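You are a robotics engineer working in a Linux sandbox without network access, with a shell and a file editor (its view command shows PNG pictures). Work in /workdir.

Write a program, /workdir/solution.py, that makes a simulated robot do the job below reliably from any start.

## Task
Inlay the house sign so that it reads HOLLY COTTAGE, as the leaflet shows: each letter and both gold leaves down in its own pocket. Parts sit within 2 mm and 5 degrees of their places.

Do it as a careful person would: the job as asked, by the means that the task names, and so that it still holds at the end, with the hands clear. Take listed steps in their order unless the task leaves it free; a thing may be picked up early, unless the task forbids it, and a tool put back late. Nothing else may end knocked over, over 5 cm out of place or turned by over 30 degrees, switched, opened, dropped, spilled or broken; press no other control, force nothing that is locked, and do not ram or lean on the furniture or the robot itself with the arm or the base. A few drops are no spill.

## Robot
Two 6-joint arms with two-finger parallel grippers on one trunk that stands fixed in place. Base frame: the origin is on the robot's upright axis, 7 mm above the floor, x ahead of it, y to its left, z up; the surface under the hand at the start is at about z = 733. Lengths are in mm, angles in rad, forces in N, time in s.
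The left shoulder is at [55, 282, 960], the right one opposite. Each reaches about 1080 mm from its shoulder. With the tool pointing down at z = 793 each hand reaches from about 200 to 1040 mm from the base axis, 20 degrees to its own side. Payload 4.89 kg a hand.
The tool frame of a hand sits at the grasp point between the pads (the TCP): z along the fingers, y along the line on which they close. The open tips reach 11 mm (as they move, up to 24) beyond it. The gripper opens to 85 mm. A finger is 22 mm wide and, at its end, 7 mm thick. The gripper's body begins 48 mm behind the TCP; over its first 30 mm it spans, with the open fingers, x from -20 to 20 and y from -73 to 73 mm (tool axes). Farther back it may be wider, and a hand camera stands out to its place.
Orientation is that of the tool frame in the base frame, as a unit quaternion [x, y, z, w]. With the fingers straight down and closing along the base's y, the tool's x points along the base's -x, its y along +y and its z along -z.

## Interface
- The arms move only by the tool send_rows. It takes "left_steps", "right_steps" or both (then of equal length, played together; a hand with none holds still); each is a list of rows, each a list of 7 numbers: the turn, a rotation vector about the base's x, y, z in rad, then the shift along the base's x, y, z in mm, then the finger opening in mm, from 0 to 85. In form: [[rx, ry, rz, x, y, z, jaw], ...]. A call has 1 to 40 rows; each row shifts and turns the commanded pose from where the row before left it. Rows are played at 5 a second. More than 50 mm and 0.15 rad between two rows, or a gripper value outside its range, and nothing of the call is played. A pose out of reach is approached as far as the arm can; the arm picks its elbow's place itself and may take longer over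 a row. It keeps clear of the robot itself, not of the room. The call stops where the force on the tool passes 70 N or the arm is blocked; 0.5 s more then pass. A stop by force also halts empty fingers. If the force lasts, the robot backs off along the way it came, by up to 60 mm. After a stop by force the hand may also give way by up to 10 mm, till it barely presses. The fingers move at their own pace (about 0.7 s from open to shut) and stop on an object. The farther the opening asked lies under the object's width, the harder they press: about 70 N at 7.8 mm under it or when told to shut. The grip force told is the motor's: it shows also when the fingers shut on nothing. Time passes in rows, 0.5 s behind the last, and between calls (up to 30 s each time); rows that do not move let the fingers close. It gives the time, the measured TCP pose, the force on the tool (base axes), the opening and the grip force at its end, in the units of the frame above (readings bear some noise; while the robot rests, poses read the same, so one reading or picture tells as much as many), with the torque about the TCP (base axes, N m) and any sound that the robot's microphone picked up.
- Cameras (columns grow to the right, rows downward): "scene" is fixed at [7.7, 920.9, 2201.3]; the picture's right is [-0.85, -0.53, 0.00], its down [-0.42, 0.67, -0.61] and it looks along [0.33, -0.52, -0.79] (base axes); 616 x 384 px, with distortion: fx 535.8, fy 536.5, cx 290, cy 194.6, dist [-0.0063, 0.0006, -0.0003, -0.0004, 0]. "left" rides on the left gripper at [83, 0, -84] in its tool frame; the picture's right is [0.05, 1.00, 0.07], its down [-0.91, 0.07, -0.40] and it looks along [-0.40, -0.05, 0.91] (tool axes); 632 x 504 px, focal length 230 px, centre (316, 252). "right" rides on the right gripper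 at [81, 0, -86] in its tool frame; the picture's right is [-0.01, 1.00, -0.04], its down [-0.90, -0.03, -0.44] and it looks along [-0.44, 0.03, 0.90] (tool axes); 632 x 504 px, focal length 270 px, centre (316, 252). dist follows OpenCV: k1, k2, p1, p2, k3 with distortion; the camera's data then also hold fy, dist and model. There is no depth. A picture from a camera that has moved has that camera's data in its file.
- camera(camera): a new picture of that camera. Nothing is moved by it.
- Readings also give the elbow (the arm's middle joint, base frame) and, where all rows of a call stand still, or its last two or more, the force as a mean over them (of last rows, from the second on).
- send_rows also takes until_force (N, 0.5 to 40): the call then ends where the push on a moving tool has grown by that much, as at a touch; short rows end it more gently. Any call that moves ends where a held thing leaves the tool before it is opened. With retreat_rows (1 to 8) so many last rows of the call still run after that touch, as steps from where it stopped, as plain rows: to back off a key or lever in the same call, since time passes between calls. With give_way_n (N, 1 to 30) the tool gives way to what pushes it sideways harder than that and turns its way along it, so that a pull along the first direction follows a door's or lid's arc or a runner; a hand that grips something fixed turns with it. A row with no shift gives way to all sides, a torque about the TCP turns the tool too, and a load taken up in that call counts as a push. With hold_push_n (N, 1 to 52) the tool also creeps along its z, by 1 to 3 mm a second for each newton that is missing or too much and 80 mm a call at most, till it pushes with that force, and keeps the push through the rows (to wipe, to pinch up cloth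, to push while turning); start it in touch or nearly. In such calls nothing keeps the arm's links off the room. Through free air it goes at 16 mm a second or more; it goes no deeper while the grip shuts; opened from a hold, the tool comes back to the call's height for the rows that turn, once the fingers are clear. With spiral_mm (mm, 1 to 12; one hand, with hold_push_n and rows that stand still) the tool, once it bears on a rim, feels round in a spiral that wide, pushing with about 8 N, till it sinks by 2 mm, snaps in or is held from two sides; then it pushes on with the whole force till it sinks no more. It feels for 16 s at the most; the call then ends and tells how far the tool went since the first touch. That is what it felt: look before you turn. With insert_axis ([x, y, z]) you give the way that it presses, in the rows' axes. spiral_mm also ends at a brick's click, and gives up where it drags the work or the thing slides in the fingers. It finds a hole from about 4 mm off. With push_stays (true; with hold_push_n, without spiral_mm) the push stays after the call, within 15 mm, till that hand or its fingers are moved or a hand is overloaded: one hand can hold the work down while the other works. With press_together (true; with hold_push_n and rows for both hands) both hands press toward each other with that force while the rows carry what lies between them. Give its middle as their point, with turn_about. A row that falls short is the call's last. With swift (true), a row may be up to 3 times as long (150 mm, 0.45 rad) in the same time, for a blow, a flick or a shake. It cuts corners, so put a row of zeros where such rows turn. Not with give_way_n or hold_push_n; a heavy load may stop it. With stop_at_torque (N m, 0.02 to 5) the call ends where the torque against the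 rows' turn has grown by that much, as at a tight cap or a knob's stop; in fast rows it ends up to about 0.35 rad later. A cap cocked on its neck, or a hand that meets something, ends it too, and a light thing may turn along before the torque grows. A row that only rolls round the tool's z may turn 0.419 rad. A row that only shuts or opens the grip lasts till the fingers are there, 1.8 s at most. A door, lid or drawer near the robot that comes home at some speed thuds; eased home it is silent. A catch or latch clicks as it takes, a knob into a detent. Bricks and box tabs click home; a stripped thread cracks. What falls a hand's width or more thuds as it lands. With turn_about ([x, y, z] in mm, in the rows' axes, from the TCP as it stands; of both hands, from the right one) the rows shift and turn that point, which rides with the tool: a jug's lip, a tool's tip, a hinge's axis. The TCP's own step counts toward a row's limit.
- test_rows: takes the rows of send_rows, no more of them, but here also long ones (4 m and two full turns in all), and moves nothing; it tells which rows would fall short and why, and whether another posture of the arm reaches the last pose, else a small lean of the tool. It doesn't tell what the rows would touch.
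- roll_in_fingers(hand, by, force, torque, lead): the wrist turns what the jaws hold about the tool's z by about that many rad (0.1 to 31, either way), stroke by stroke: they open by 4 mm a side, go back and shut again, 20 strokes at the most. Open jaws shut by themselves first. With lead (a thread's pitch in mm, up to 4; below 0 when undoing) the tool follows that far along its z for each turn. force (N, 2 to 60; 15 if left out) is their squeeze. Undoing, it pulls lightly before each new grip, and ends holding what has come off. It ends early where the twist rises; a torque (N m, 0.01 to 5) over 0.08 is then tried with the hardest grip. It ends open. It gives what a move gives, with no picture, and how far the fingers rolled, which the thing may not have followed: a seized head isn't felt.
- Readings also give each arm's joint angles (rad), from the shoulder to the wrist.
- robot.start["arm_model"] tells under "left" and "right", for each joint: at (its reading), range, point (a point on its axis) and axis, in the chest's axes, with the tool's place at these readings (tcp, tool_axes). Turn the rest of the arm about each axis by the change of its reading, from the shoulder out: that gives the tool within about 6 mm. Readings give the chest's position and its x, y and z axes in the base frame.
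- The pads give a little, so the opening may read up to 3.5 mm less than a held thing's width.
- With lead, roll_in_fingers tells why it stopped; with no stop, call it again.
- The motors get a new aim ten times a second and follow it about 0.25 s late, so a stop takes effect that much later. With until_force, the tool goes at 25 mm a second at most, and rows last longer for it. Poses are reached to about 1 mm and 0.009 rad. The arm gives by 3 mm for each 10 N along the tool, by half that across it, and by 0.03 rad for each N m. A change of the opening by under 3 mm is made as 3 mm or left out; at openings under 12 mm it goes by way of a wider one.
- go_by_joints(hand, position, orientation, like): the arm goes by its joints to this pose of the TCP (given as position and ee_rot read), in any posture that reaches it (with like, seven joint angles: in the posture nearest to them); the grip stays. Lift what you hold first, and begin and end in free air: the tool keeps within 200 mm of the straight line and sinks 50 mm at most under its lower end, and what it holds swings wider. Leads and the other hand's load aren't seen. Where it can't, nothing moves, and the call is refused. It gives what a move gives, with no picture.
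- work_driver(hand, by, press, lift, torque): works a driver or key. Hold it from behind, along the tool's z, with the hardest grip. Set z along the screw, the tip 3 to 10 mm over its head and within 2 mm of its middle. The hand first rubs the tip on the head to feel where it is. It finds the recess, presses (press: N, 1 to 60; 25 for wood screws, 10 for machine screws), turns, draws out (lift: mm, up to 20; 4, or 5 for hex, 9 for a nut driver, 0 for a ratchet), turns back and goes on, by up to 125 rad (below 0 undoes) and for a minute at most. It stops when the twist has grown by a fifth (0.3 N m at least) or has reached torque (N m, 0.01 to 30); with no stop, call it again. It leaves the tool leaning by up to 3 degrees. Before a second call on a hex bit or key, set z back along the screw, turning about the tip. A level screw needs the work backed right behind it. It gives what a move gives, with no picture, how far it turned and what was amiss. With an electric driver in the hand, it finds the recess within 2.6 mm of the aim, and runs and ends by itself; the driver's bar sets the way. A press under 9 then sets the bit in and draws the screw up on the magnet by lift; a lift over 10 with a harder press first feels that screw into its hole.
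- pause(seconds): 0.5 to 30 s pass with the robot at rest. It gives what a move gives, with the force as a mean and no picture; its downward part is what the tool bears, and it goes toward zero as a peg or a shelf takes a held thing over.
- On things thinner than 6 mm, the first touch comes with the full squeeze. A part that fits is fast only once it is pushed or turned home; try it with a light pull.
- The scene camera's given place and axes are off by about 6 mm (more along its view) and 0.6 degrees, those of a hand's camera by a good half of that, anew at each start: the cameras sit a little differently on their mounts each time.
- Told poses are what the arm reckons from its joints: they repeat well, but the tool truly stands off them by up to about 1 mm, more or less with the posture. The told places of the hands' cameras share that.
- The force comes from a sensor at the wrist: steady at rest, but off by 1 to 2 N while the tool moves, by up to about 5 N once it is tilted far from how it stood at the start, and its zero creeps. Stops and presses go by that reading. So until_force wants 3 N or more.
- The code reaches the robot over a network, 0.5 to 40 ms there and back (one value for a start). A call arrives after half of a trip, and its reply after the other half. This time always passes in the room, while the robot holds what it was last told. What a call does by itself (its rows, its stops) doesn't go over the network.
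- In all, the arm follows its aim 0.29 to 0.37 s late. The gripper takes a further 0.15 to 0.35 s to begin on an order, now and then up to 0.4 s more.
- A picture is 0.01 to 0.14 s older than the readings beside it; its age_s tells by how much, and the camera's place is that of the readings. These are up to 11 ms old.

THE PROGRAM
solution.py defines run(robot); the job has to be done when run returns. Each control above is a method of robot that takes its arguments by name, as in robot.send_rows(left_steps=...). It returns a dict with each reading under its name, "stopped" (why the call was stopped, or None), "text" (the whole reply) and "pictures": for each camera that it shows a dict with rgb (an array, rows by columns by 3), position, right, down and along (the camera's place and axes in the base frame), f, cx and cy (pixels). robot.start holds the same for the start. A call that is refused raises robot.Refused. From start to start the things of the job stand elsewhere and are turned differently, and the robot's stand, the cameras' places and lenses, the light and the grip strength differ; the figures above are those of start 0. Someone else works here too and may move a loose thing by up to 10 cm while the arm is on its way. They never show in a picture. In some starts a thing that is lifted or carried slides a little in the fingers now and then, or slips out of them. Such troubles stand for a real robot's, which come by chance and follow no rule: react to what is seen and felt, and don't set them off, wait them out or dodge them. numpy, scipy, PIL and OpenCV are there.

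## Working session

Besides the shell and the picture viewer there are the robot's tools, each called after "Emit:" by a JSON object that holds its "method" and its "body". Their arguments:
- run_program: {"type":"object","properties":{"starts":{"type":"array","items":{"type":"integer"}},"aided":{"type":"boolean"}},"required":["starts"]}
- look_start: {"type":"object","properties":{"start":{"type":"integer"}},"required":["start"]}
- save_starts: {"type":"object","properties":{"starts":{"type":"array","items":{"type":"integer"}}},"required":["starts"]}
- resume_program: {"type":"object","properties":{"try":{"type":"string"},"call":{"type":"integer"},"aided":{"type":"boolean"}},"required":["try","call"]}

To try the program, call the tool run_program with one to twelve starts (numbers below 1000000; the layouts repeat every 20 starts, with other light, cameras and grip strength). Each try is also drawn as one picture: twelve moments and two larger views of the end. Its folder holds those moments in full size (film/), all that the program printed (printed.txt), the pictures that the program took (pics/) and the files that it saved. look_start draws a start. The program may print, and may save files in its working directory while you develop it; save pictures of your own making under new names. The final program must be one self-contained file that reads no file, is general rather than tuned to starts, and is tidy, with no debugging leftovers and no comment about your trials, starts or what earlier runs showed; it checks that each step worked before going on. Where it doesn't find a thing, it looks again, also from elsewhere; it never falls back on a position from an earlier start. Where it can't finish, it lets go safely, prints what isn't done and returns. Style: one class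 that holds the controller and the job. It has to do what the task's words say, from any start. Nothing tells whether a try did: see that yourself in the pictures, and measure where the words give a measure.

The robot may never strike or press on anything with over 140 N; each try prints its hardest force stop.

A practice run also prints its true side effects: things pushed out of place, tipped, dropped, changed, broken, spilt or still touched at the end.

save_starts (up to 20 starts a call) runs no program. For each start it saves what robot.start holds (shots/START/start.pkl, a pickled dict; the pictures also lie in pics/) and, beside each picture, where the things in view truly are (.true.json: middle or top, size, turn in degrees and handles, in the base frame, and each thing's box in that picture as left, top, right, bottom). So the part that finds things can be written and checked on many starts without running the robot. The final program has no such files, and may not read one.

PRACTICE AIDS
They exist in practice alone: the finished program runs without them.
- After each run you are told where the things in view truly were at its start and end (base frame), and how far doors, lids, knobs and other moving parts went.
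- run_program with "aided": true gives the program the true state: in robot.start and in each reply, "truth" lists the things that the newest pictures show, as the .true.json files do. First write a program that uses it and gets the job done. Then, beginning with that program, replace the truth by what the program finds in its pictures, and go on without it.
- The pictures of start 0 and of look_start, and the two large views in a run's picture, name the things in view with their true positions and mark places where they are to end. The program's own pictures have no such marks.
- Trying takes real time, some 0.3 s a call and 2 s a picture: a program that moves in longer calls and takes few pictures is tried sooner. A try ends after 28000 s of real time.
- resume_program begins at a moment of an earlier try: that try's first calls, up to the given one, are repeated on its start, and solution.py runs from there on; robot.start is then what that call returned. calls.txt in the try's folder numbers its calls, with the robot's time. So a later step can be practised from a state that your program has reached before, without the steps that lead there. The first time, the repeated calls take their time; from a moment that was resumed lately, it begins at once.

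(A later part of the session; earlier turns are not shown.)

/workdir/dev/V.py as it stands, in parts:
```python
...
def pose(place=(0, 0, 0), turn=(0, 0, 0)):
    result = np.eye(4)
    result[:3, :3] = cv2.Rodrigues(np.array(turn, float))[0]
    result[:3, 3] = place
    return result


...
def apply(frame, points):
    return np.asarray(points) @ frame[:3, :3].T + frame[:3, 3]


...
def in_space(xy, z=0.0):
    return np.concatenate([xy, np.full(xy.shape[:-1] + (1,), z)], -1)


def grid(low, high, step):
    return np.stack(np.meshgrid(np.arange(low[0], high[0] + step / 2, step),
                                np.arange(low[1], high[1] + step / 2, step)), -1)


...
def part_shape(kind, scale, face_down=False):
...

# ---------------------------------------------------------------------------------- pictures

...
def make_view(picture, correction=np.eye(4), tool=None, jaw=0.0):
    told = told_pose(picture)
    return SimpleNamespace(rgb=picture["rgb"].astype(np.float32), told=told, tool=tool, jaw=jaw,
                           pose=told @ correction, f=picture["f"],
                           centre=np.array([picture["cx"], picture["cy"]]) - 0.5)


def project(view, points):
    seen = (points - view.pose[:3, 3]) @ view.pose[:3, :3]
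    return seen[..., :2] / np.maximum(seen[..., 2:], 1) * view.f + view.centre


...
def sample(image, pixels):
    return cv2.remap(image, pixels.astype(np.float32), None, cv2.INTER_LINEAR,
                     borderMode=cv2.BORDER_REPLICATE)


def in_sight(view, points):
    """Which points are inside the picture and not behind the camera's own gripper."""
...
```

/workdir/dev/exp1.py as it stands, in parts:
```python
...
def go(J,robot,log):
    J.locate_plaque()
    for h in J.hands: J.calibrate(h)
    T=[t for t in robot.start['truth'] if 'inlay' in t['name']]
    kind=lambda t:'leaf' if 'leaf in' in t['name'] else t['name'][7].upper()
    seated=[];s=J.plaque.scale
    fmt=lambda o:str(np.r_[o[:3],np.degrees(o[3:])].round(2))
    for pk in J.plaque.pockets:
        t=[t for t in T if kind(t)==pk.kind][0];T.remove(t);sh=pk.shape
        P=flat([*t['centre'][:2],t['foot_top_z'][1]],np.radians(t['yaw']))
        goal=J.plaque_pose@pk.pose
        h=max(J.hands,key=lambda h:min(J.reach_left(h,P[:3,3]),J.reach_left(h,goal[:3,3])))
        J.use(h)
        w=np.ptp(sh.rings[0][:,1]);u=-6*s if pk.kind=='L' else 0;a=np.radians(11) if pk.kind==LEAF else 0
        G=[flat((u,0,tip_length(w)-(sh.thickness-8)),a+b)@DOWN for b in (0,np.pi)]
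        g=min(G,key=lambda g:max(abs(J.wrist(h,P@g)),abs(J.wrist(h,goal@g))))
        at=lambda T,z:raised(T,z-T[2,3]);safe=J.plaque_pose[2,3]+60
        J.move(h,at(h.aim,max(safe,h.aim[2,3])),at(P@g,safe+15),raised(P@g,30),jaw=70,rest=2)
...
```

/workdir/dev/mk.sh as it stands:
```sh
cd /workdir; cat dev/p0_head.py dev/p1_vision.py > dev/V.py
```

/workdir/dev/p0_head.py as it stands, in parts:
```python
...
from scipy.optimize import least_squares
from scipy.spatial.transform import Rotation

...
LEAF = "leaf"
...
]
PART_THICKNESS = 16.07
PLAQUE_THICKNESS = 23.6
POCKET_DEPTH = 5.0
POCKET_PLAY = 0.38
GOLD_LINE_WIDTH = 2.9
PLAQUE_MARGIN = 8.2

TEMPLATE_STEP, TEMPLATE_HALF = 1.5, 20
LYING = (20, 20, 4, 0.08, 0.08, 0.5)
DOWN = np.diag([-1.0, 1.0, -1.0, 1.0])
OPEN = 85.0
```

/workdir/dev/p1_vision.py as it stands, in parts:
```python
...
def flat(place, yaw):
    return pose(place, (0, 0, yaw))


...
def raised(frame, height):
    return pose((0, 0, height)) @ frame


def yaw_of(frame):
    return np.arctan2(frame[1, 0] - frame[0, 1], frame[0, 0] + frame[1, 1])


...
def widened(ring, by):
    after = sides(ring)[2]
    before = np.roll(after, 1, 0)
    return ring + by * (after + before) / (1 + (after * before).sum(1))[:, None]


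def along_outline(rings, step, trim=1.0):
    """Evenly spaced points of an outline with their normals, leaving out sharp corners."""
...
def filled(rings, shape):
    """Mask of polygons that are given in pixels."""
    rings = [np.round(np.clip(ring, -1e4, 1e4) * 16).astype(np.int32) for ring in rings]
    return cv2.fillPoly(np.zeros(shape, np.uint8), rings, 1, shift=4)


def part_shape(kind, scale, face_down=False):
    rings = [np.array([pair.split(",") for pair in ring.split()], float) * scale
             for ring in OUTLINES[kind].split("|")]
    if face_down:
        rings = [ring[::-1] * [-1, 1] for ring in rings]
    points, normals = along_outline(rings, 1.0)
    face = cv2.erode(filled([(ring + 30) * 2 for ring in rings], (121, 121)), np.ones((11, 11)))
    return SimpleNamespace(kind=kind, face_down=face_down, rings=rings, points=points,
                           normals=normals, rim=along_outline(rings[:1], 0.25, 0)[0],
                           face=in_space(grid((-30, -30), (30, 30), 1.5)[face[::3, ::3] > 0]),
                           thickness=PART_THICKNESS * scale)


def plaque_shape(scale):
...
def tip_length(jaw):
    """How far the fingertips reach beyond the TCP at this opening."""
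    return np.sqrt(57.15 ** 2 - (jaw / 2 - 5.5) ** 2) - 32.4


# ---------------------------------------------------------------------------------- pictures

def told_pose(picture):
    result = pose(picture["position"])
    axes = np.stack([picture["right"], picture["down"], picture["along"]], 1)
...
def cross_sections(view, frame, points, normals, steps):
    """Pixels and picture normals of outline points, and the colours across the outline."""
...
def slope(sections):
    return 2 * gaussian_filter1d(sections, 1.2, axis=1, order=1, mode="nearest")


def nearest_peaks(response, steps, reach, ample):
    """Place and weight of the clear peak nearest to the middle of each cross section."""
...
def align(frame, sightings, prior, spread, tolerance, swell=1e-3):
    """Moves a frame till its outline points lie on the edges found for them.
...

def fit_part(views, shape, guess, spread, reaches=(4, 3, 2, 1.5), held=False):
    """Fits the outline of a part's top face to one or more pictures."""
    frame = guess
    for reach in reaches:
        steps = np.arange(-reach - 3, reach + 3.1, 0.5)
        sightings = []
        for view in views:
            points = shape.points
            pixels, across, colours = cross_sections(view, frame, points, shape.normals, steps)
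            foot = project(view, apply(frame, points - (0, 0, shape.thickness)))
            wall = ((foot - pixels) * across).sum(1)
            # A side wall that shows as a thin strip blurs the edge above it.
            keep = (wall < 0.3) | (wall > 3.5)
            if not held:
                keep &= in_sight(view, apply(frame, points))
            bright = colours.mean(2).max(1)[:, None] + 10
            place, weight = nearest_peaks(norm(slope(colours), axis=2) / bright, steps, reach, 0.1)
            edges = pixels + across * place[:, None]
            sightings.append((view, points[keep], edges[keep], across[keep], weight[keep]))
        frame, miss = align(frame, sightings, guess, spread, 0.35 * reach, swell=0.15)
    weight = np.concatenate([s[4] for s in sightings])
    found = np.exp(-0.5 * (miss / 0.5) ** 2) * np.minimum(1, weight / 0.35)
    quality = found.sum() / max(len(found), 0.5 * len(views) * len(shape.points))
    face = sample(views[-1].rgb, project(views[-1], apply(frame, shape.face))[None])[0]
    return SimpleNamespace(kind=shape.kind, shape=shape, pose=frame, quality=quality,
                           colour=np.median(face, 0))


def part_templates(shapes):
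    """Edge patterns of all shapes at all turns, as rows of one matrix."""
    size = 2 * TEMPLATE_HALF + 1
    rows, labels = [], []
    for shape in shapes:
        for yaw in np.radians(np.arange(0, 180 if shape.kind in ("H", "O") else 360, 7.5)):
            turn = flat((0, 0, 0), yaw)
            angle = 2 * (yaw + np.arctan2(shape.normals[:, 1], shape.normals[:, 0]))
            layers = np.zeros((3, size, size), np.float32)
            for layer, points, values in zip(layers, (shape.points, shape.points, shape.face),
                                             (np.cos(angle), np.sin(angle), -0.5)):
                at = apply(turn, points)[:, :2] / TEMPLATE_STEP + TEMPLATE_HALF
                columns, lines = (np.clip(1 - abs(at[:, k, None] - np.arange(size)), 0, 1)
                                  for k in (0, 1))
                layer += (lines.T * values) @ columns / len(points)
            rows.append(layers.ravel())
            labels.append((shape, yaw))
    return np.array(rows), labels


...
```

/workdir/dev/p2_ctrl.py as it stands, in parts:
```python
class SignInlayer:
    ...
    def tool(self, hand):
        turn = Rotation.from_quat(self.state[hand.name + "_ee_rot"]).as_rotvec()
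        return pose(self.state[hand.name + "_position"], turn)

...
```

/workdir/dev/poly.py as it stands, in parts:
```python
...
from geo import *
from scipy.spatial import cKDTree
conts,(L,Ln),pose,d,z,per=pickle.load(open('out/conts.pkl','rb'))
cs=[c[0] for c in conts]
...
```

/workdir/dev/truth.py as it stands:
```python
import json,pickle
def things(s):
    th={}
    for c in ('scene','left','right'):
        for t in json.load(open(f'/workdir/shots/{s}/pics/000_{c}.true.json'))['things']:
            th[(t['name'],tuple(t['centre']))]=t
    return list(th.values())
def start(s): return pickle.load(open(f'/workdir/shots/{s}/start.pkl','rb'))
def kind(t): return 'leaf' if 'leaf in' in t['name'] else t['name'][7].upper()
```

Emit:
{"method": "run_program", "body": {"starts": [2], "aided": true}}

```text
start 2: the program ran to its end; ended at 493 s after 275 calls; force stops 0; side effects: none; picture: runs/006_start2/film.png
truly, at the start (base frame, mm): house sign plaque middle [634.0, 45.0, 744.0], turned -18.0 degrees; letter h inlay middle [562.0, 387.0, 741.0], turned -83.0 degrees; letter o inlay middle [707.0, 265.0, 746.0], turned -92.0 degrees; letter l inlay middle [737.0, 366.0, 746.0], turned -120.0 degrees; letter l inlay middle [753.0, -407.0, 746.0], turned -68.0 degrees; letter y inlay middle [623.0, 277.0, 746.0], turned -71.0 degrees; letter c inlay middle [820.0, -304.0, 746.0], turned -86.0 degrees; letter o inlay middle [685.0, -394.0, 746.0], turned 100.0 degrees; letter t inlay middle [764.0, -317.0, 746.0], turned 124.0 degrees; letter t inlay middle [512.0, -216.0, 741.0], turned -138.0 degrees; letter a inlay middle [771.0, 209.0, 746.0], turned -23.0 degrees; letter g inlay middle [544.0, -325.0, 741.0], turned -100.0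 degrees; letter e inlay middle [676.0, 322.0, 746.0], turned -130.0 degrees; holly leaf inlay middle [763.0, 287.0, 746.0], turned -161.0 degrees; holly leaf inlay middle [794.0, -426.0, 746.0], turned -65.0 degrees; first letter board middle [716.0, 300.0, 738.0], turned -104.0 degrees
truly, at the end (base frame, mm): house sign plaque middle [635.0, 46.0, 744.0], turned -18.0 degrees; letter h inlay middle [568.0, 98.0, 759.0], turned -18.0 degrees; letter o inlay middle [610.0, 84.0, 759.0], turned -18.0 degrees; letter l inlay middle [648.0, 71.0, 759.0], turned -18.0 degrees; letter l inlay middle [684.0, 61.0, 759.0], turned -18.0 degrees; letter y inlay middle [718.0, 49.0, 759.0], turned -18.0 degrees; letter c inlay middle [501.0, 41.0, 759.0], turned -17.0 degrees; letter o inlay middle [543.0, 27.0, 759.0], turned -18.0 degrees; letter t inlay middle [584.0, 14.0, 759.0], turned -17.0 degrees; letter t inlay middle [624.0, 1.0, 759.0], turned -18.0 degrees; letter a inlay middle [661.0, -10.0, 759.0], turned -18.0 degrees; letter g inlay middle [703.0, -24.0, 759.0], turned -18.0 degrees; letter e inlay middle [741.0, -37.0, 762.0], turned -17.0 degrees; holly leaf inlay middle [518.0, 114.0, 759.0], turned 122.0 degrees; holly leaf inlay middle [770.0, 33.0, 759.0], turned 22.0 degrees; yellow cloth middle [501.0, 669.0, 752.0], its own corners [[596.0, 721.0, 733.0], [495.0, 684.0, 733.0], [379.0, 596.0, 733.0], [513.0, 768.0, 733.0]], 28% lying open
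1] 0.98
== G right seen [ 0.4  -0.92 -1.9  -0.12  0.37 -0.48] 0.97
 grip True 44.3 44.1 52.1
 held [ 0.39 -0.15  1.06 -0.08 -0.89  0.3 ] 0.86 dz0 0.01 plaque [-0.22  1.14  0.08  0.01  0.01 -0.09] 0.97
 held [-0.09 -0.01  0.16  0.34  0.03  0.16] 0.88 dz0 0.17 plaque [-0.25  0.95  0.24  0.    0.   -0.05] 1.0
 err [-2.1  -0.49  2.7   0.1  -0.1  -0.03]
 err [ 0.1   0.12  1.6   0.08  0.02 -0.03]
 down [ 0.5   0.18 -6.    0.19  0.03 -0.03] [-1.1 -1.5  3.7] [0.17, -0.04, 0.03]
 push [ 0.69  0.24 -6.    0.19  0.03 -0.03] [ 0.  -1.1  0.6]
 slid [-0.01 -0.    0.07  0.09  0.23 -0.01]
 final [ 0.02  0.32 -5.38  0.41  0.01  0.25] 0.97
== E left seen [ 0.02  0.1  -0.58  0.06  0.07  0.11] 0.97
 grip True 42.8 42.4 52.8
 held [ 1.48 -0.11 -1.35 -0.34 -1.31 -0.62] 0.73 dz0 -1.65 plaque [ 0.81  1.98  1.29  0.01 -0.02 -0.08] 0.96
 held [ 1.12  0.05 -1.34  0.32 -0.81  0.28] 0.79 dz0 -2.96 plaque [ 0.97  1.76  1.31  0.02 -0.02 -0.07] 0.98
 err [ 0.16  0.93  3.08 -0.09 -0.05  0.12]
 err [-0.6   0.36  0.98 -0.09 -0.05  0.12]
 down [-0.83  0.08 -3.42 -0.09 -0.05  0.12] [-0.2 -0.1  0.6] [-0.01, -0.07, 0.02]
 push [-0.7   0.01 -3.52 -0.09 -0.05  0.12] [-0.1 -0.5  1.2]
 slid [ 0.21 -0.01 -0.23 -0.04 -0.08 -0.01]
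 final [-0.18  0.11 -2.77  0.49 10.58  0.99] 0.98
== leaf left seen [-0.92  0.17 -0.1   0.01  0.26  0.11] 0.98
 grip True 27.2 26.9 53.0
 held [ 0.02 -0.01 -0.77  0.14  0.2  -0.19] 0.8 dz0 -0.72 plaque [ 0.78  1.56  0.76 -0.02  0.03 -0.07] 0.98
 held [-0.14 -0.04 -0.17 -0.25  0.08 -0.14] 0.79 dz0 -0.89 plaque [ 0.78  1.41  0.67 -0.01  0.03 -0.08] 1.0
 err [ 0.14 -0.54  3.75 -0.11  0.06 -0.4 ]
 err [-1.07  0.23  1.75 -0.02  0.13  0.11]
 down [-0.71  0.24 -5.85 -0.02  0.13  0.11] [-0.1 -0.1  0.2] [0.0, -0.08, 0.02]
 push [-0.71  0.24 -5.85 -0.02  0.13  0.11] [0.1 0.1 0.9]
 slid [ 0.1   0.02 -0.09 -0.23  0.62  0.21]
 final [ 0.12  0.39 -5.05 -0.1  -0.12  0.37] 0.96
== leaf right seen [-0.93 -0.29 -0.58  0.17  0.25  0.05] 0.98
 grip True 27.2 26.9 52.3
 held [ 1.89 -0.02 -0.16 -0.46 -0.09 -0.47] 0.81 dz0 -0.53 plaque [ 0.42  1.08  0.18  0.01  0.01 -0.1 ] 0.98
 held [ 0.12  0.06 -0.05  0.23 -0.4   0.14] 0.89 dz0 -0.58 plaque [ 0.5   1.22 -0.02  0.    0.01 -0.05] 1.0
 err [-0.3   0.53  3.44  0.04  0.04  0.21]
 err [-0.39  0.56  1.04  0.04  0.04  0.21]
 down [ 0.12  0.15 -5.45  0.03 -0.08  0.21] [ 0.6 -0.1  0.2] [-0.01, 0.03, 0.02]
 push [ 0.16  0.21 -5.55 -0.08 -0.07  0.21] [0.2 0.1 0. ]
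 slid [ 0.16  0.   -0.2   0.34 -0.36 -0.12]
 final [-0.42  0.15 -4.31  0.15  0.04  0.16] 0.99
```

```bash
cd /workdir && grep -v -E '^ (err|slid|push)|calib view' runs/006_start2/printed.txt | head -78 | tr -s ' ' | sed 's/\[ /[/g' | cut -c1-330 | sed -E 's/plaque \[(\S+ \S+ \S+)[^]]*\]/pl \1/'; cat > dev/show_held.py <<'E'
import sys,pickle;sys.path.insert(0,'dev')
from V import *
log=pickle.load(open(sys.argv[1]+'/log.pkl','rb'));tiles=[]
for k,v,P,F,g0,s in log[1::2]:
    c=project(v,P[:3,3]).astype(int);x0,y0=c[0]-75,c[1]-68
    o=cv2.resize(v.rgb[y0:y0+120,x0:x0+150],None,fx=2,fy=2,interpolation=cv2.INTER_CUBIC)
    for p in (project(v,apply(P,part_shape(k,s).points[::3]))-[x0,y0]+.5)*2: o[int(p[1]),int(p[0])]=(255,0,0)
    tiles.append(o)
tiles+=[tiles[0]*0]*(15-len(tiles))
cv2.imwrite('out/a.png',np.vstack([np.hstack(tiles[i:i+5]) for i in (0,5,10)])[...,::-1])
E
sh dev/mk.sh; python3 dev/show_held.py runs/006_start2
```

```text
touch 755.9152700630476 752.7137810487856 [0. -0.5 0.7]
calib left [3.2188 0.5701 -5.3988 0.0015 0.0033 0.0001 634.8056 44.8427 755.9149 -0.3122 1.0272] 0.9953119137668839 res [0.42 0.52 0.5 0.43 0.28 0.17]
touch 754.5152700630476 747.846662049522 [0.1 -0.6 0.8]
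calib right [-3.0165 3.2307 -5.3545 -0.0002 -0.0058 0.0019 634.5704 44.3934 754.5145 -0.312 1.0014] 0.9967007644860711 res [0.26 0.66 0.3 0.83 0.32 0.19]
== H left seen [0.65 -0.41 -2.16 -0.1 -0.33 -0.16] 0.96
 grip True 42.8 42.4 53.4
 held [-0.18 -0.08 0.13 -0.33 -0.4 -0.1 ] 0.83 dz0 0.41 pl 0.1 0.49 0.91 0.91
 held [-0.06 0.02 0.09 -0.17 -0.06 -0.02] 0.87 dz0 0.51 pl 0.21 0.16 0.73 0.9
 down [0.66 0.03 -5.91 -0. -0.04 -0.27] [0. 0.1 0.6] [0.01, -0.03, 0.02]
 final [-0.22 0.21 -5.59 -0.01 -0.03 0.2 ] 0.96
== O left seen [-0.13 0.22 0.01 -0.1 0.28 -0.07] 0.97
 grip True 44.3 44.1 53.0
 held [0.7 0.09 -0.09 0.17 -0.02 -0.11] 0.84 dz0 -0.05 pl -0.09 0.33 0.95 0.93
 held [-0.01 0.02 0.06 0.05 0.03 -0.08] 0.87 dz0 0.01 pl 0.14 0.29 0.93 0.9
 down [0.26 -0.26 -0.51 0.06 -0.11 -0.12] [0. 0.7 0.3] [-0.05, 0.04, 0.01]
 spiral [0.01 -0.58 -4.92 -0.07 -0.01 -0.7 ] [2.8 0. 8.1] 17.7 None ['the left tool went since the first touch: [-0.2, -0.2, -0.1]']
 final [-0.53 -0.31 -4.71 -0.03 0.28 -0.86] 0.96
== L left seen [0.01 0.04 -0.18 0.62 -0.02 0.85] 0.98
 grip True 42.8 42.4 52.7
 held [0.9 -0.16 -1.93 0.31 -0.17 0.54] 0.73 dz0 -1.33 pl 0.5 0.25 1.11 0.92
 held [0.93 -0.01 -1.27 -0.4 -1.98 -0.99] 0.78 dz0 -2.59 pl 0.53 0.32 0.87 0.9
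 down [0.85 0.3 -2.38 0.01 0.04 -0.33] [0. 0.1 0.8] [-0.02, -0.04, 0.01]
 final [1.25 0.32 -2.77 0.22 10.81 -0.22] 0.97
== L right seen [-0.21 -0.78 -0.88 1.17 -0.4 0.91] 0.99
 grip True 42.8 42.4 52.7
 held [2.73 -0.28 -2.16 -0.7 -0.63 -0.35] 0.71 dz0 -2.12 pl 0.35 -0.47 -0.12 0.92
 held [0.57 0.05 -1.02 0.05 -1.24 -0.18] 0.87 dz0 -3.13 pl 0.31 -0.41 -0.13 0.95
 down [-0.01 -0.53 -2.88 0.01 0.22 -0.05] [-0.1 0.6 0.3] [-0.04, -0.05, 0.02]
 final [0.5 0.34 -5.19 0.75 -0.56 0.27] 0.97
== Y left seen [-0.01 -0.07 -1.01 0.17 -0.11 0.18] 0.98
 grip True 42.8 42.4 52.6
 held [0.4 -0.05 0.31 -0.19 -0.41 0.24] 0.8 dz0 0.54 pl 0.43 0.3 1.1 0.88
 held [-0.03 -0.03 -0.05 0.12 -0.07 -0.19] 0.82 dz0 0.49 pl 0.6 0.35 1.19 0.88
 down [0.11 0.34 -1.45 -0. -0.07 -0.31] [0.2 -0.4 -0.4] [0.0, -0.03, 0.0]
 spiral [0.13 0.16 -6.05 0.15 -0.28 0.63] [3.8 1.7 7.6] 17.5 None ['the left tool went since the first touch: [-0.1, 0.0, -0.1]']
 final [0.34 -0.37 -5.76 0.01 -0.25 0.53] 0.99
== C right seen [0.16 -0.07 -1.05 -0.58 0.15 -1.06] 0.97
 grip True 44.4 44.1 52.6
 held [0.27 -0.32 -0.81 0.15 -0.76 0.48] 0.82 dz0 -0.2 pl 0.09 0.21 0.17 0.89
 held [0.51 0.05 -0.66 -0.18 -0.35 -0.16] 0.82 dz0 -0.86 pl -0.11 0.25 0.31 0.87
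 down [0.46 -0.18 -1.88 0.02 -0.04 -0.17] [-0.4 0.3 -0.6] [-0.06, 0.04, 0.01]
 spiral [0.59 -0.04 -6.07 0.05 -0.27 0.07] [7.1 -0.9 7. ] 17.5 None ['the right tool went since the first touch: [-0.2, 0.1, -0.1]']
 final [-0.83 -0.24 -4.94 -0.28 0.31 -0.03] 0.97
== O right seen [0.22 0.14 -1.14 0.18 -0.02 0.11] 0.98
 grip True 44.3 44.1 52.8
 held [0.3 -0.14 -0.22 -0.31 -0.6 0.1 ] 0.87 dz0 -0.43 pl 0.36 0.48 0.16 0.92
 held [0.01 -0.01 0. 0.2 -0.19 0.1 ] 0.85 dz0 -0.42 pl 0.45 0.77 0.25 0.91
 down [0.1 -0.12 -1.66 -0.01 -0.04 0.12] [0.3 -0.9 -0.7] [0.05, 0.0, 0.01]
 spiral [0.26 -0.23 -5.96 0.55 0.04 0.23] [0.9 6.1 7. ] 17.5 None ['the right tool went since the first touch: [0.0, -0.3, 0.0]']
 final [-0.26 -0.56 -4.73 0.3 0.34 0.96] 0.98
== T right seen [-0.18 0.87 -0.93 -0.2 -0.7 0.19] 0.98
 grip True 42.8 42.4 52.2
 held [0.43 -0.41 -0.46 -1.4 -0.47 -1.16] 0.66 dz0 -1.0 pl 0.24 1. 0.09 0.96
 held [-0.57 -0.06 0.27 -0.75 -0.71 -0.84] 0.74 dz0 -0.74 pl 0.12 1.06 0.3 0.94
 down [0.36 0.13 -1.49 0.06 -0.14 0.04] [-0.1 -0.4 0.9] [0.06, -0.04, 0.02]
 spiral [0.51 -0.72 -6.29 0.1 0.33 -1.23] [5.9 2.8 6.5] 17.3 None ['the right tool went since the first touch: [0.1, -0.7, -5.0]']
 final [-0.37 -0.39 -4.92 -0.23 -0.53 0.68] 0.98
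== T right seen [0.38 -0.59 -1.65 -1.11 0.49 0.34] 0.9
 grip True 42.8 42.8 52.0
 held [0.38 -0.44 -0.21 -0.73 -0.44 -0.02] 0.79 dz0 0.86 pl 0.48 1.54 -0.01 0.96
 held [0. 0.04 0.01 -0.53 -0.04 0.59] 0.74 dz0 0.87 pl 0.31 1.36 -0.09 0.98
 down [0.13 0.52 1.1 0.24 -0.22 0.45] [0.1 -0.1 0. ] [0.05, 0.01, 0.01]
 spiral [0.7 -0.99 -4.1 0.06 0.22 0.57] [-0.5 -0.2 -0.1] 4.4 stopped in row 10 (right hand): it sank and bears again, or is held from two sides; the commanded pose is now the measured one ['the right tool went since the first touch: [0.2, -1.8, -5.4]', 'stopped in row 10 (right hand): it sank and bears again, or is held from two
 final [0.53 -0.42 -4.83 -0.1 0.98 -0.08] 0.98
== A left seen [0.03 0.15 0.06 0.92 -0.26 0.04] 0.98
 grip True 42.8 42.4 53.1
 held [0.69 0.02 -0.8 -0.01 -0.72 0.12] 0.85 dz0 -0.63 pl 0.62 1.88 1.16 0.99
 held [0.46 -0.18 -0.56 -0. -0.68 -0. ] 0.9 dz0 -1.19 pl 0.71 1.95 1.23 0.98
 down [0.7 -0.38 -6.3 0.31 0.16 -0.14] [-0.2 0.1 0.7] [-0.08, -0.17, 0.03]
 final [-0.13 0.28 -5.41 -0.09 -0.2 -0.31] 0.98
== G right seen [0.4 -0.92 -1.9 -0.12 0.37 -0.48] 0.97
 grip True 44.3 44.1 52.1
 held [0.39 -0.15 1.06 -0.08 -0.89 0.3 ] 0.86 dz0 0.01 pl -0.22 1.14 0.08 0.97
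 held [-0.09 -0.01 0.16 0.34 0.03 0.16] 0.88 dz0 0.17 pl -0.25 0.95 0.24 1.0
 down [0.5 0.18 -6. 0.19 0.03 -0.03] [-1.1 -1.5 3.7] [0.17, -0.04, 0.03]
 final [0.02 0.32 -5.38 0.41 0.01 0.25] 0.97
== E left seen [0.02 0.1 -0.58 0.06 0.07 0.11] 0.97
 grip True 42.8 42.4 52.8
```

View /workdir/out/a.png

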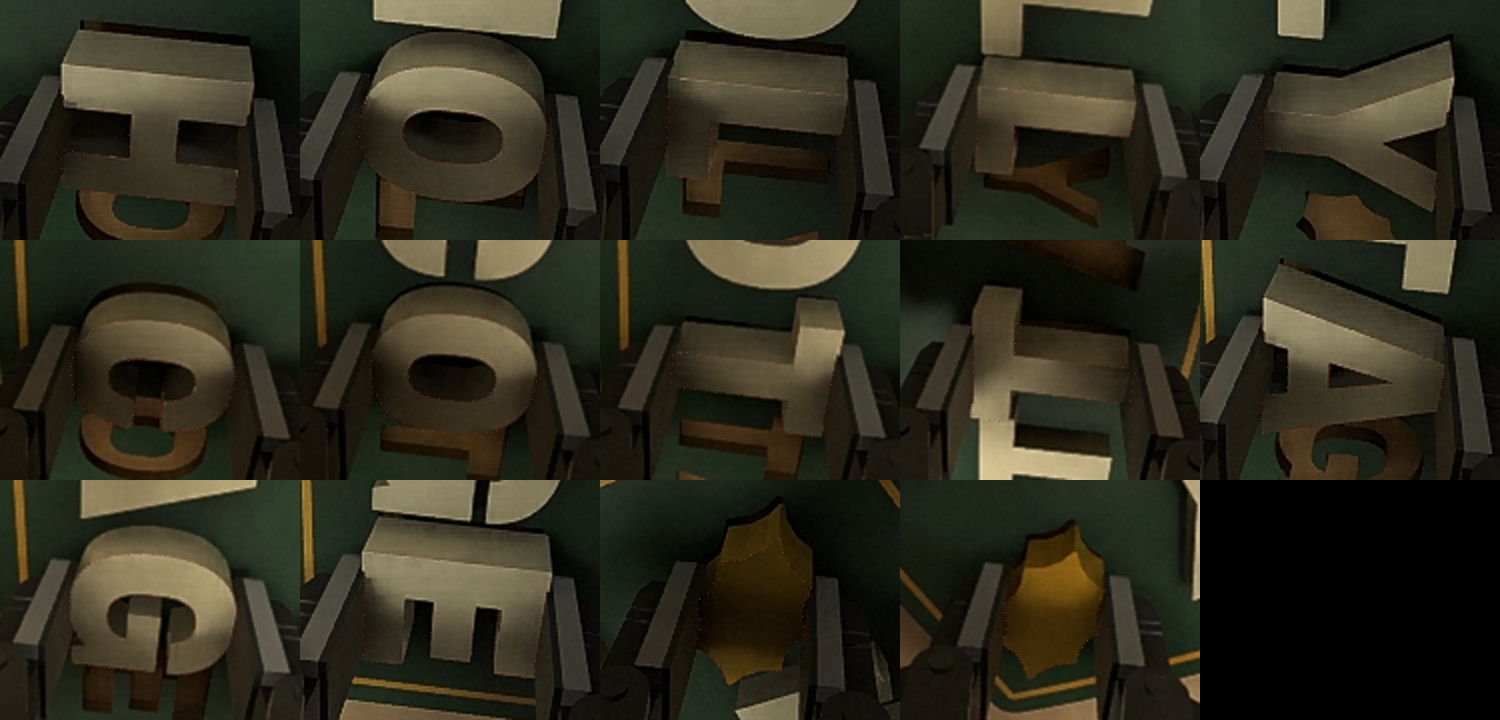

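```bash
cd /workdir && cat > dev/t_leaflet.py <<'E'
import sys,time;sys.path.insert(0,'dev')
from V import *
from truth import *
tiles=[]
for s in (1,3,4,9,10,13,14,16,19,22,27,34):
    st=start(s);th=things(s);t=th[0];z=t['foot_top_z'][0]
    c='right' if s%2 else 'left';p=st['pictures'][c]
    tool=pose(st[c+'_position'],Rotation.from_quat(st[c+'_ee_rot']).as_rotvec())
    v=make_view(p,tool=tool,jaw=85);y=t['centre'][1]
    G=in_space(grid((500,y-500),(1300,y+500),3),z).transpose(1,0,2)[::-1,::-1]
    o=sample(v.rgb,project(v,G));o[~in_sight(v,G)]=o[~in_sight(v,G)]*.5+(0,0,90)
    cv2.putText(o,str(s),(5,15),0,.5,(255,255,255));tiles.append(o)
cv2.imwrite('out/a.png',np.vstack([np.hstack(tiles[i:i+4]) for i in (0,4,8)]).astype(np.uint8)[...,::-1])
E
python3 dev/t_leaflet.py; grep -h -o '"name": "house sign leaflet[^}]*' shots/*/pics/*.true.json | cut -c30-150 | sort -u | head -12;  grep -h -o '"name": "[^"]*' shots/*/pics/*.true.json | sort | uniq -c
```

```text
     66 "name": "first letter board
    240 "name": "holly leaf inlay
    120 "name": "house sign plaque
    120 "name": "letter a inlay
    120 "name": "letter c inlay
    120 "name": "letter e inlay
    120 "name": "letter g inlay
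    120 "name": "letter h inlay
    240 "name": "letter l inlay
    240 "name": "letter o inlay
    240 "name": "letter t inlay
    120 "name": "letter y inlay
     54 "name": "second letter board
```

View /workdir/out/a.png

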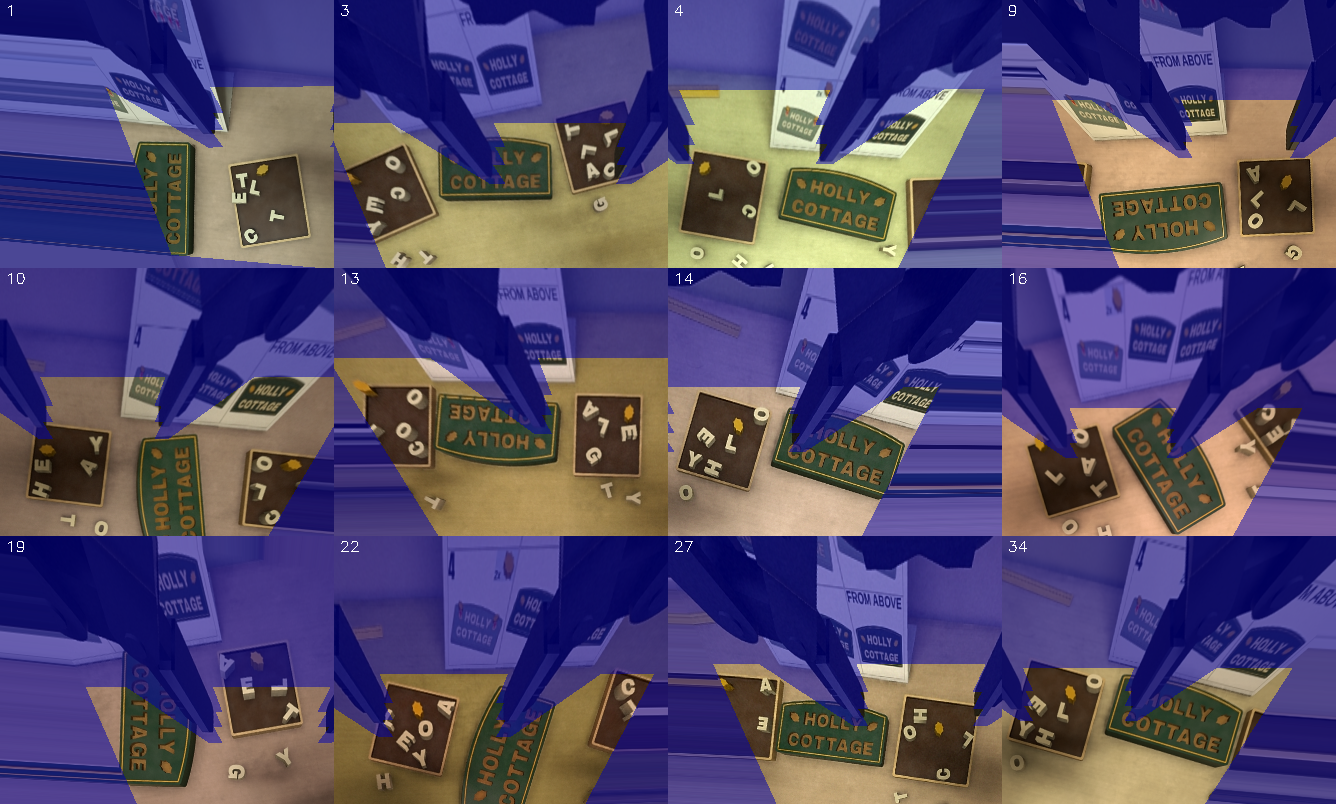

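```bash
cd /workdir && python3 - <<'E'
s=open('dev/p0_head.py').read()
s=s[:s.index('PART_THICKNESS')]
s=s.replace("from scipy.spatial.transform","from scipy.spatial import cKDTree\nfrom scipy.spatial.transform")
s+='''PART_THICKNESS = 16.07
PLAQUE_THICKNESS = 23.6
POCKET_DEPTH = 5.3
POCKET_PLAY = 0.38
GOLD_LINE_WIDTH = 2.9
PLAQUE_MARGIN = 8.2
BETWEEN_ROWS = -8.6

# Ways to hold a part: turn of the closing line from the part's y in degrees, shift across that
# line, and how much less secure the hold is than the best one.
GRASPS = {
    "H": [(0, 0, 0), (90, 0, 0), (90, 9, 1), (90, -9, 1)],
    "O": [(0, 0, 0), (90, 0, 0), (0, 5, 1), (0, -5, 1), (90, 5, 1), (90, -5, 1),
          (20, 0, 4), (-20, 0, 4), (45, 0, 4), (-45, 0, 4), (70, 0, 4), (-70, 0, 4)],
    "L": [(0, -6, 0), (0, -11, 1), (0, 0, 1), (90, -13, 2), (90, -19, 3), (90, 8, 3)],
    "Y": [(0, 0, 0), (90, -21, 4), (90, 15, 6)],
    "C": [(0, 0, 0), (0, 5, 1), (0, -5, 1), (90, 0, 1), (45, 0, 4), (-45, 0, 4)],
    "T": [(0, 0, 0), (0, 6, 1), (0, -6, 1), (90, 13, 2), (90, 19, 3), (90, -8, 3)],
    "A": [(0, 0, 0), (90, -15, 6), (90, 0, 7)],
    "G": [(0, 0, 0), (0, 5, 1), (0, -5, 1), (90, 0, 1), (90, -5, 2), (45, 0, 5), (-45, 0, 4)],
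    "E": [(0, 0, 0), (0, 7, 1), (0, -7, 1), (90, 13, 2), (90, -13, 2)],
    LEAF: [(11, 0, 0), (-11, 0, 0), (48, 0, 4), (-48, 0, 4), (90, 0, 6)],
}
NEARLY_SYMMETRIC = ("H", LEAF)
ONE_SIDED = ("L", "G")

TEMPLATE_STEP, TEMPLATE_HALF = 1.5, 20

# How far a fit may stray from its guess: along x, y, z and about x, y, z.
LYING = (20, 20, 4, 0.08, 0.08, 0.5)
LEVEL = (20, 20, 4, 0.001, 0.001, 0.5)
IN_PLANE = (5, 5, 0.02, 0.001, 0.001, 0.2)
PLAQUE_NEARBY = (5, 5, 0.3, 0.0005, 0.0005, 0.03)
PLAQUE_ANYWHERE = (40, 40, 40, 0.03, 0.03, 0.2)

DOWN = np.diag([-1.0, 1.0, -1.0, 1.0])
HALF_TURN = np.diag([-1.0, -1.0, 1.0, 1.0])
OPEN = 85.0
VIEWING_JAW = 72.0
SQUEEZE = 6.5
FINGER_WIDTH, FINGER_THICKNESS = 22.0, 7.5
TIPS_OVER_BASE = 7.7
WRIST_RANGE = 2.93
TRAVEL_HEIGHT = 60.0
'''
open('dev/p0_head.py','w').write(s)

s=open('dev/p1_vision.py').read()
s=s.replace('''                           normals=normals, rim=along_outline(rings[:1], 0.25, 0)[0],
''','''                           normals=normals, rim=along_outline(rings[:1], 0.5, 0)[0], solid=solid,
''').replace('''    face = cv2.erode(filled([(ring + 30) * 2 for ring in rings], (121, 121)), np.ones((11, 11)))
''','''    solid = filled([(ring + 30) * 2 for ring in rings], (121, 121))
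    face = cv2.erode(solid, np.ones((11, 11)))
''').replace('''180 if shape.kind in ("H", "O") else 360''','''180 if shape.kind == "O" else 360''')
s=s.replace('''def yaw_of(frame):''','''def at_height(frame, z):
    return raised(frame, z - frame[2, 3])


def levelled(frame):
    return flat(frame[:3, 3], yaw_of(frame))


def yaw_of(frame):''')
s=s.replace('''

# ---------------------------------------------------------------------------------- pictures
''','''

def grasps_of(shape):
    """The ways to hold a part, each with the tool's pose in the part's frame."""
    grasps = []
    mirror = -1 if shape.face_down else 1
    for degrees, shift, cost in GRASPS[shape.kind]:
        line = flat((0, 0, 0), mirror * np.radians(degrees)) @ pose((mirror * shift * shape.scale, 0, 0))
        rim = apply(inv(line), shape.rim)
        between = rim[abs(rim[:, 0]) < FINGER_WIDTH / 2, 1]
        width = np.ptp(between)
        height = tip_length(width) + TIPS_OVER_BASE - shape.thickness
        tool = line @ pose((0, between.min() + width / 2, height)) @ DOWN
        grasps += [SimpleNamespace(tool=way, width=width, cost=cost, name=(degrees, shift))
                   for way in (tool, tool @ HALF_TURN)]
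    return grasps


def finger_room(tool, width, obstacles):
    """The free space beside a part of this width for the more hemmed-in finger."""
    near = apply(inv(tool), obstacles)
    beside = abs(near[abs(near[:, 0]) < FINGER_WIDTH / 2 + 1.5, 1]) - width / 2
    return min(beside[beside > -1], default=np.inf)


# ---------------------------------------------------------------------------------- pictures
''').replace("thickness=PART_THICKNESS * scale)","thickness=PART_THICKNESS * scale, scale=scale)")
a=s.index('def fit_part');b=s.index('def part_templates')
s=s[:a]+'''def visible_edges(view, shape, frame, with_base):
    """Points and normals of the edges of a part that show clearly in a picture."""
    top, normals = shape.points, shape.normals
    base = top - (0, 0, shape.thickness)
    pixels, across, _ = cross_sections(view, frame, top, normals, np.zeros(1))
    wall = ((project(view, apply(frame, base)) - pixels) * across).sum(1)
    # A side wall that shows as a thin strip blurs both of its edges.
    clear, low = (wall < 0.3) | (wall > 3.5), (wall > 3.5) & with_base
    if with_base:
        rays = apply(inv(frame), view.pose[:3, 3]) - base
        heights = np.linspace(0.3, 1.2, 7)[:, None, None] * shape.thickness
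        passed = (base + rays * heights / np.maximum(rays[:, 2:], 1))[..., :2]
        low &= sample(shape.solid, (passed + 30) * 2).max(0) == 0
    return np.vstack([top[clear], base[low]]), np.vstack([normals[clear], normals[low]])


def fit_part(views, shape, guess, spread, reaches=(4, 3, 2, 1.5), held=False):
    """Fits a part's outline to one or more pictures."""
    frame = guess
    for reach in reaches:
        steps = np.arange(-reach - 3, reach + 3.1, 0.5)
        sightings = []
        for view in views:
            points, normals = visible_edges(view, shape, frame, held)
            pixels, across, colours = cross_sections(view, frame, points, normals, steps)
            keep = in_sight(view, apply(frame, points)) | held
            bright = colours.mean(2).max(1)[:, None] + 10
            place, weight = nearest_peaks(norm(slope(colours), axis=2) / bright, steps, reach, 0.1)
            edges = pixels + across * place[:, None]
            sightings.append((view, points[keep], edges[keep], across[keep], weight[keep]))
        frame, miss = align(frame, sightings, guess, spread, 0.35 * reach, swell=0.15)
    weight = np.concatenate([s[4] for s in sightings])
    found = np.exp(-0.5 * (miss / 0.5) ** 2) * np.minimum(1, weight / 0.35)
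    quality = found.sum() / max(len(found), 0.5 * len(views) * len(shape.points))
    face = sample(views[0].rgb, project(views[0], apply(frame, shape.face))[None])[0]
    return SimpleNamespace(kind=shape.kind, shape=shape, pose=frame, quality=quality,
                           colour=np.median(face, 0), views=views)


'''+s[b:]
s+='''

# ---------------------------------------------------------------------------------- the table

def table_colour(view, plaque_rim, z):
    """Logarithm of the table's colour round the plaque, or None if it isn't in view."""
    ring = np.vstack([along_outline([widened(plaque_rim, by)], 5)[0] for by in (30, 45)])
    ring = (ring + (0, 0, z))[in_sight(view, ring + (0, 0, z))]
    if len(ring) < 100:
        return None
    colours = np.log(sample(view.rgb, project(view, ring)[None])[0] + 10)
    low, high = np.percentile(colours.sum(1), (45, 75))
    return np.median(colours[(colours.sum(1) >= low) & (colours.sum(1) <= high)], 0)


def table_map(view, ground, colour):
    """Masks over a grid on the table: where it is bare, and where the leaflet's paper shows."""
    top = np.log(sample(cv2.GaussianBlur(view.rgb, (0, 0), 1.2), project(view, ground)) + 10)
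    visible = in_sight(view, ground)
    light = (top - colour).mean(2)
    tint = cv2.blur(top - colour - light[..., None], (3, 3))
    rough = abs(top - cv2.GaussianBlur(top, (0, 0), 2)).max(2)
    bare = visible & (abs(light) < 0.6) & (abs(tint).max(2) < 0.12) & (rough < 0.06)
    white = visible & (light > -0.15) & (tint[..., 2] - tint[..., :2].mean(2) + 0.25 * light > 0.15)
    _, patch, sizes, _ = cv2.connectedComponentsWithStats(white.astype(np.uint8))
    cell = norm(ground[0, 1] - ground[0, 0]) ** 2
    return bare, white & (sizes[patch, cv2.CC_STAT_AREA] * cell > 4500)
'''
open('dev/p1_vision.py','w').write(s)
E
sh dev/mk.sh; cat > dev/t_leaflet.py <<'E'
import sys,time;sys.path.insert(0,'dev')
from V import *
from truth import *
tiles=[]
for s in (1,2,4,9,10,13,14,16,18,21,24,27,29,30,34):
    st=start(s);th=things(s);t=th[0];z=t['foot_top_z'][0]
    c='right' if s%2 else 'left';p=st['pictures'][c]
    v=make_view(p);y=t['centre'][1]
    G=in_space(grid((250,y-500),(1200,y+500),3),z).transpose(1,0,2)[::-1,::-1]
    rim=apply(flat(t['centre'],np.radians(t['yaw'])),in_space(plaque_shape(t['size'][0]/360).rim))[:,:2]
    bare,paper=table_map(v,G,table_colour(v,rim,z))
    o=sample(v.rgb,project(v,G));o[bare]=o[bare]*.6+(0,0,90);o[paper]=o[paper]*.5+(120,0,0)
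    cv2.putText(o,str(s),(5,15),0,.5,(255,255,255));tiles.append(cv2.resize(o,None,fx=.8,fy=.8))
cv2.imwrite('out/a.png',np.vstack([np.hstack(tiles[i:i+5]) for i in (0,5,10)]).astype(np.uint8)[...,::-1])
E
python3 dev/t_leaflet.py
```

```text
(no output)
```

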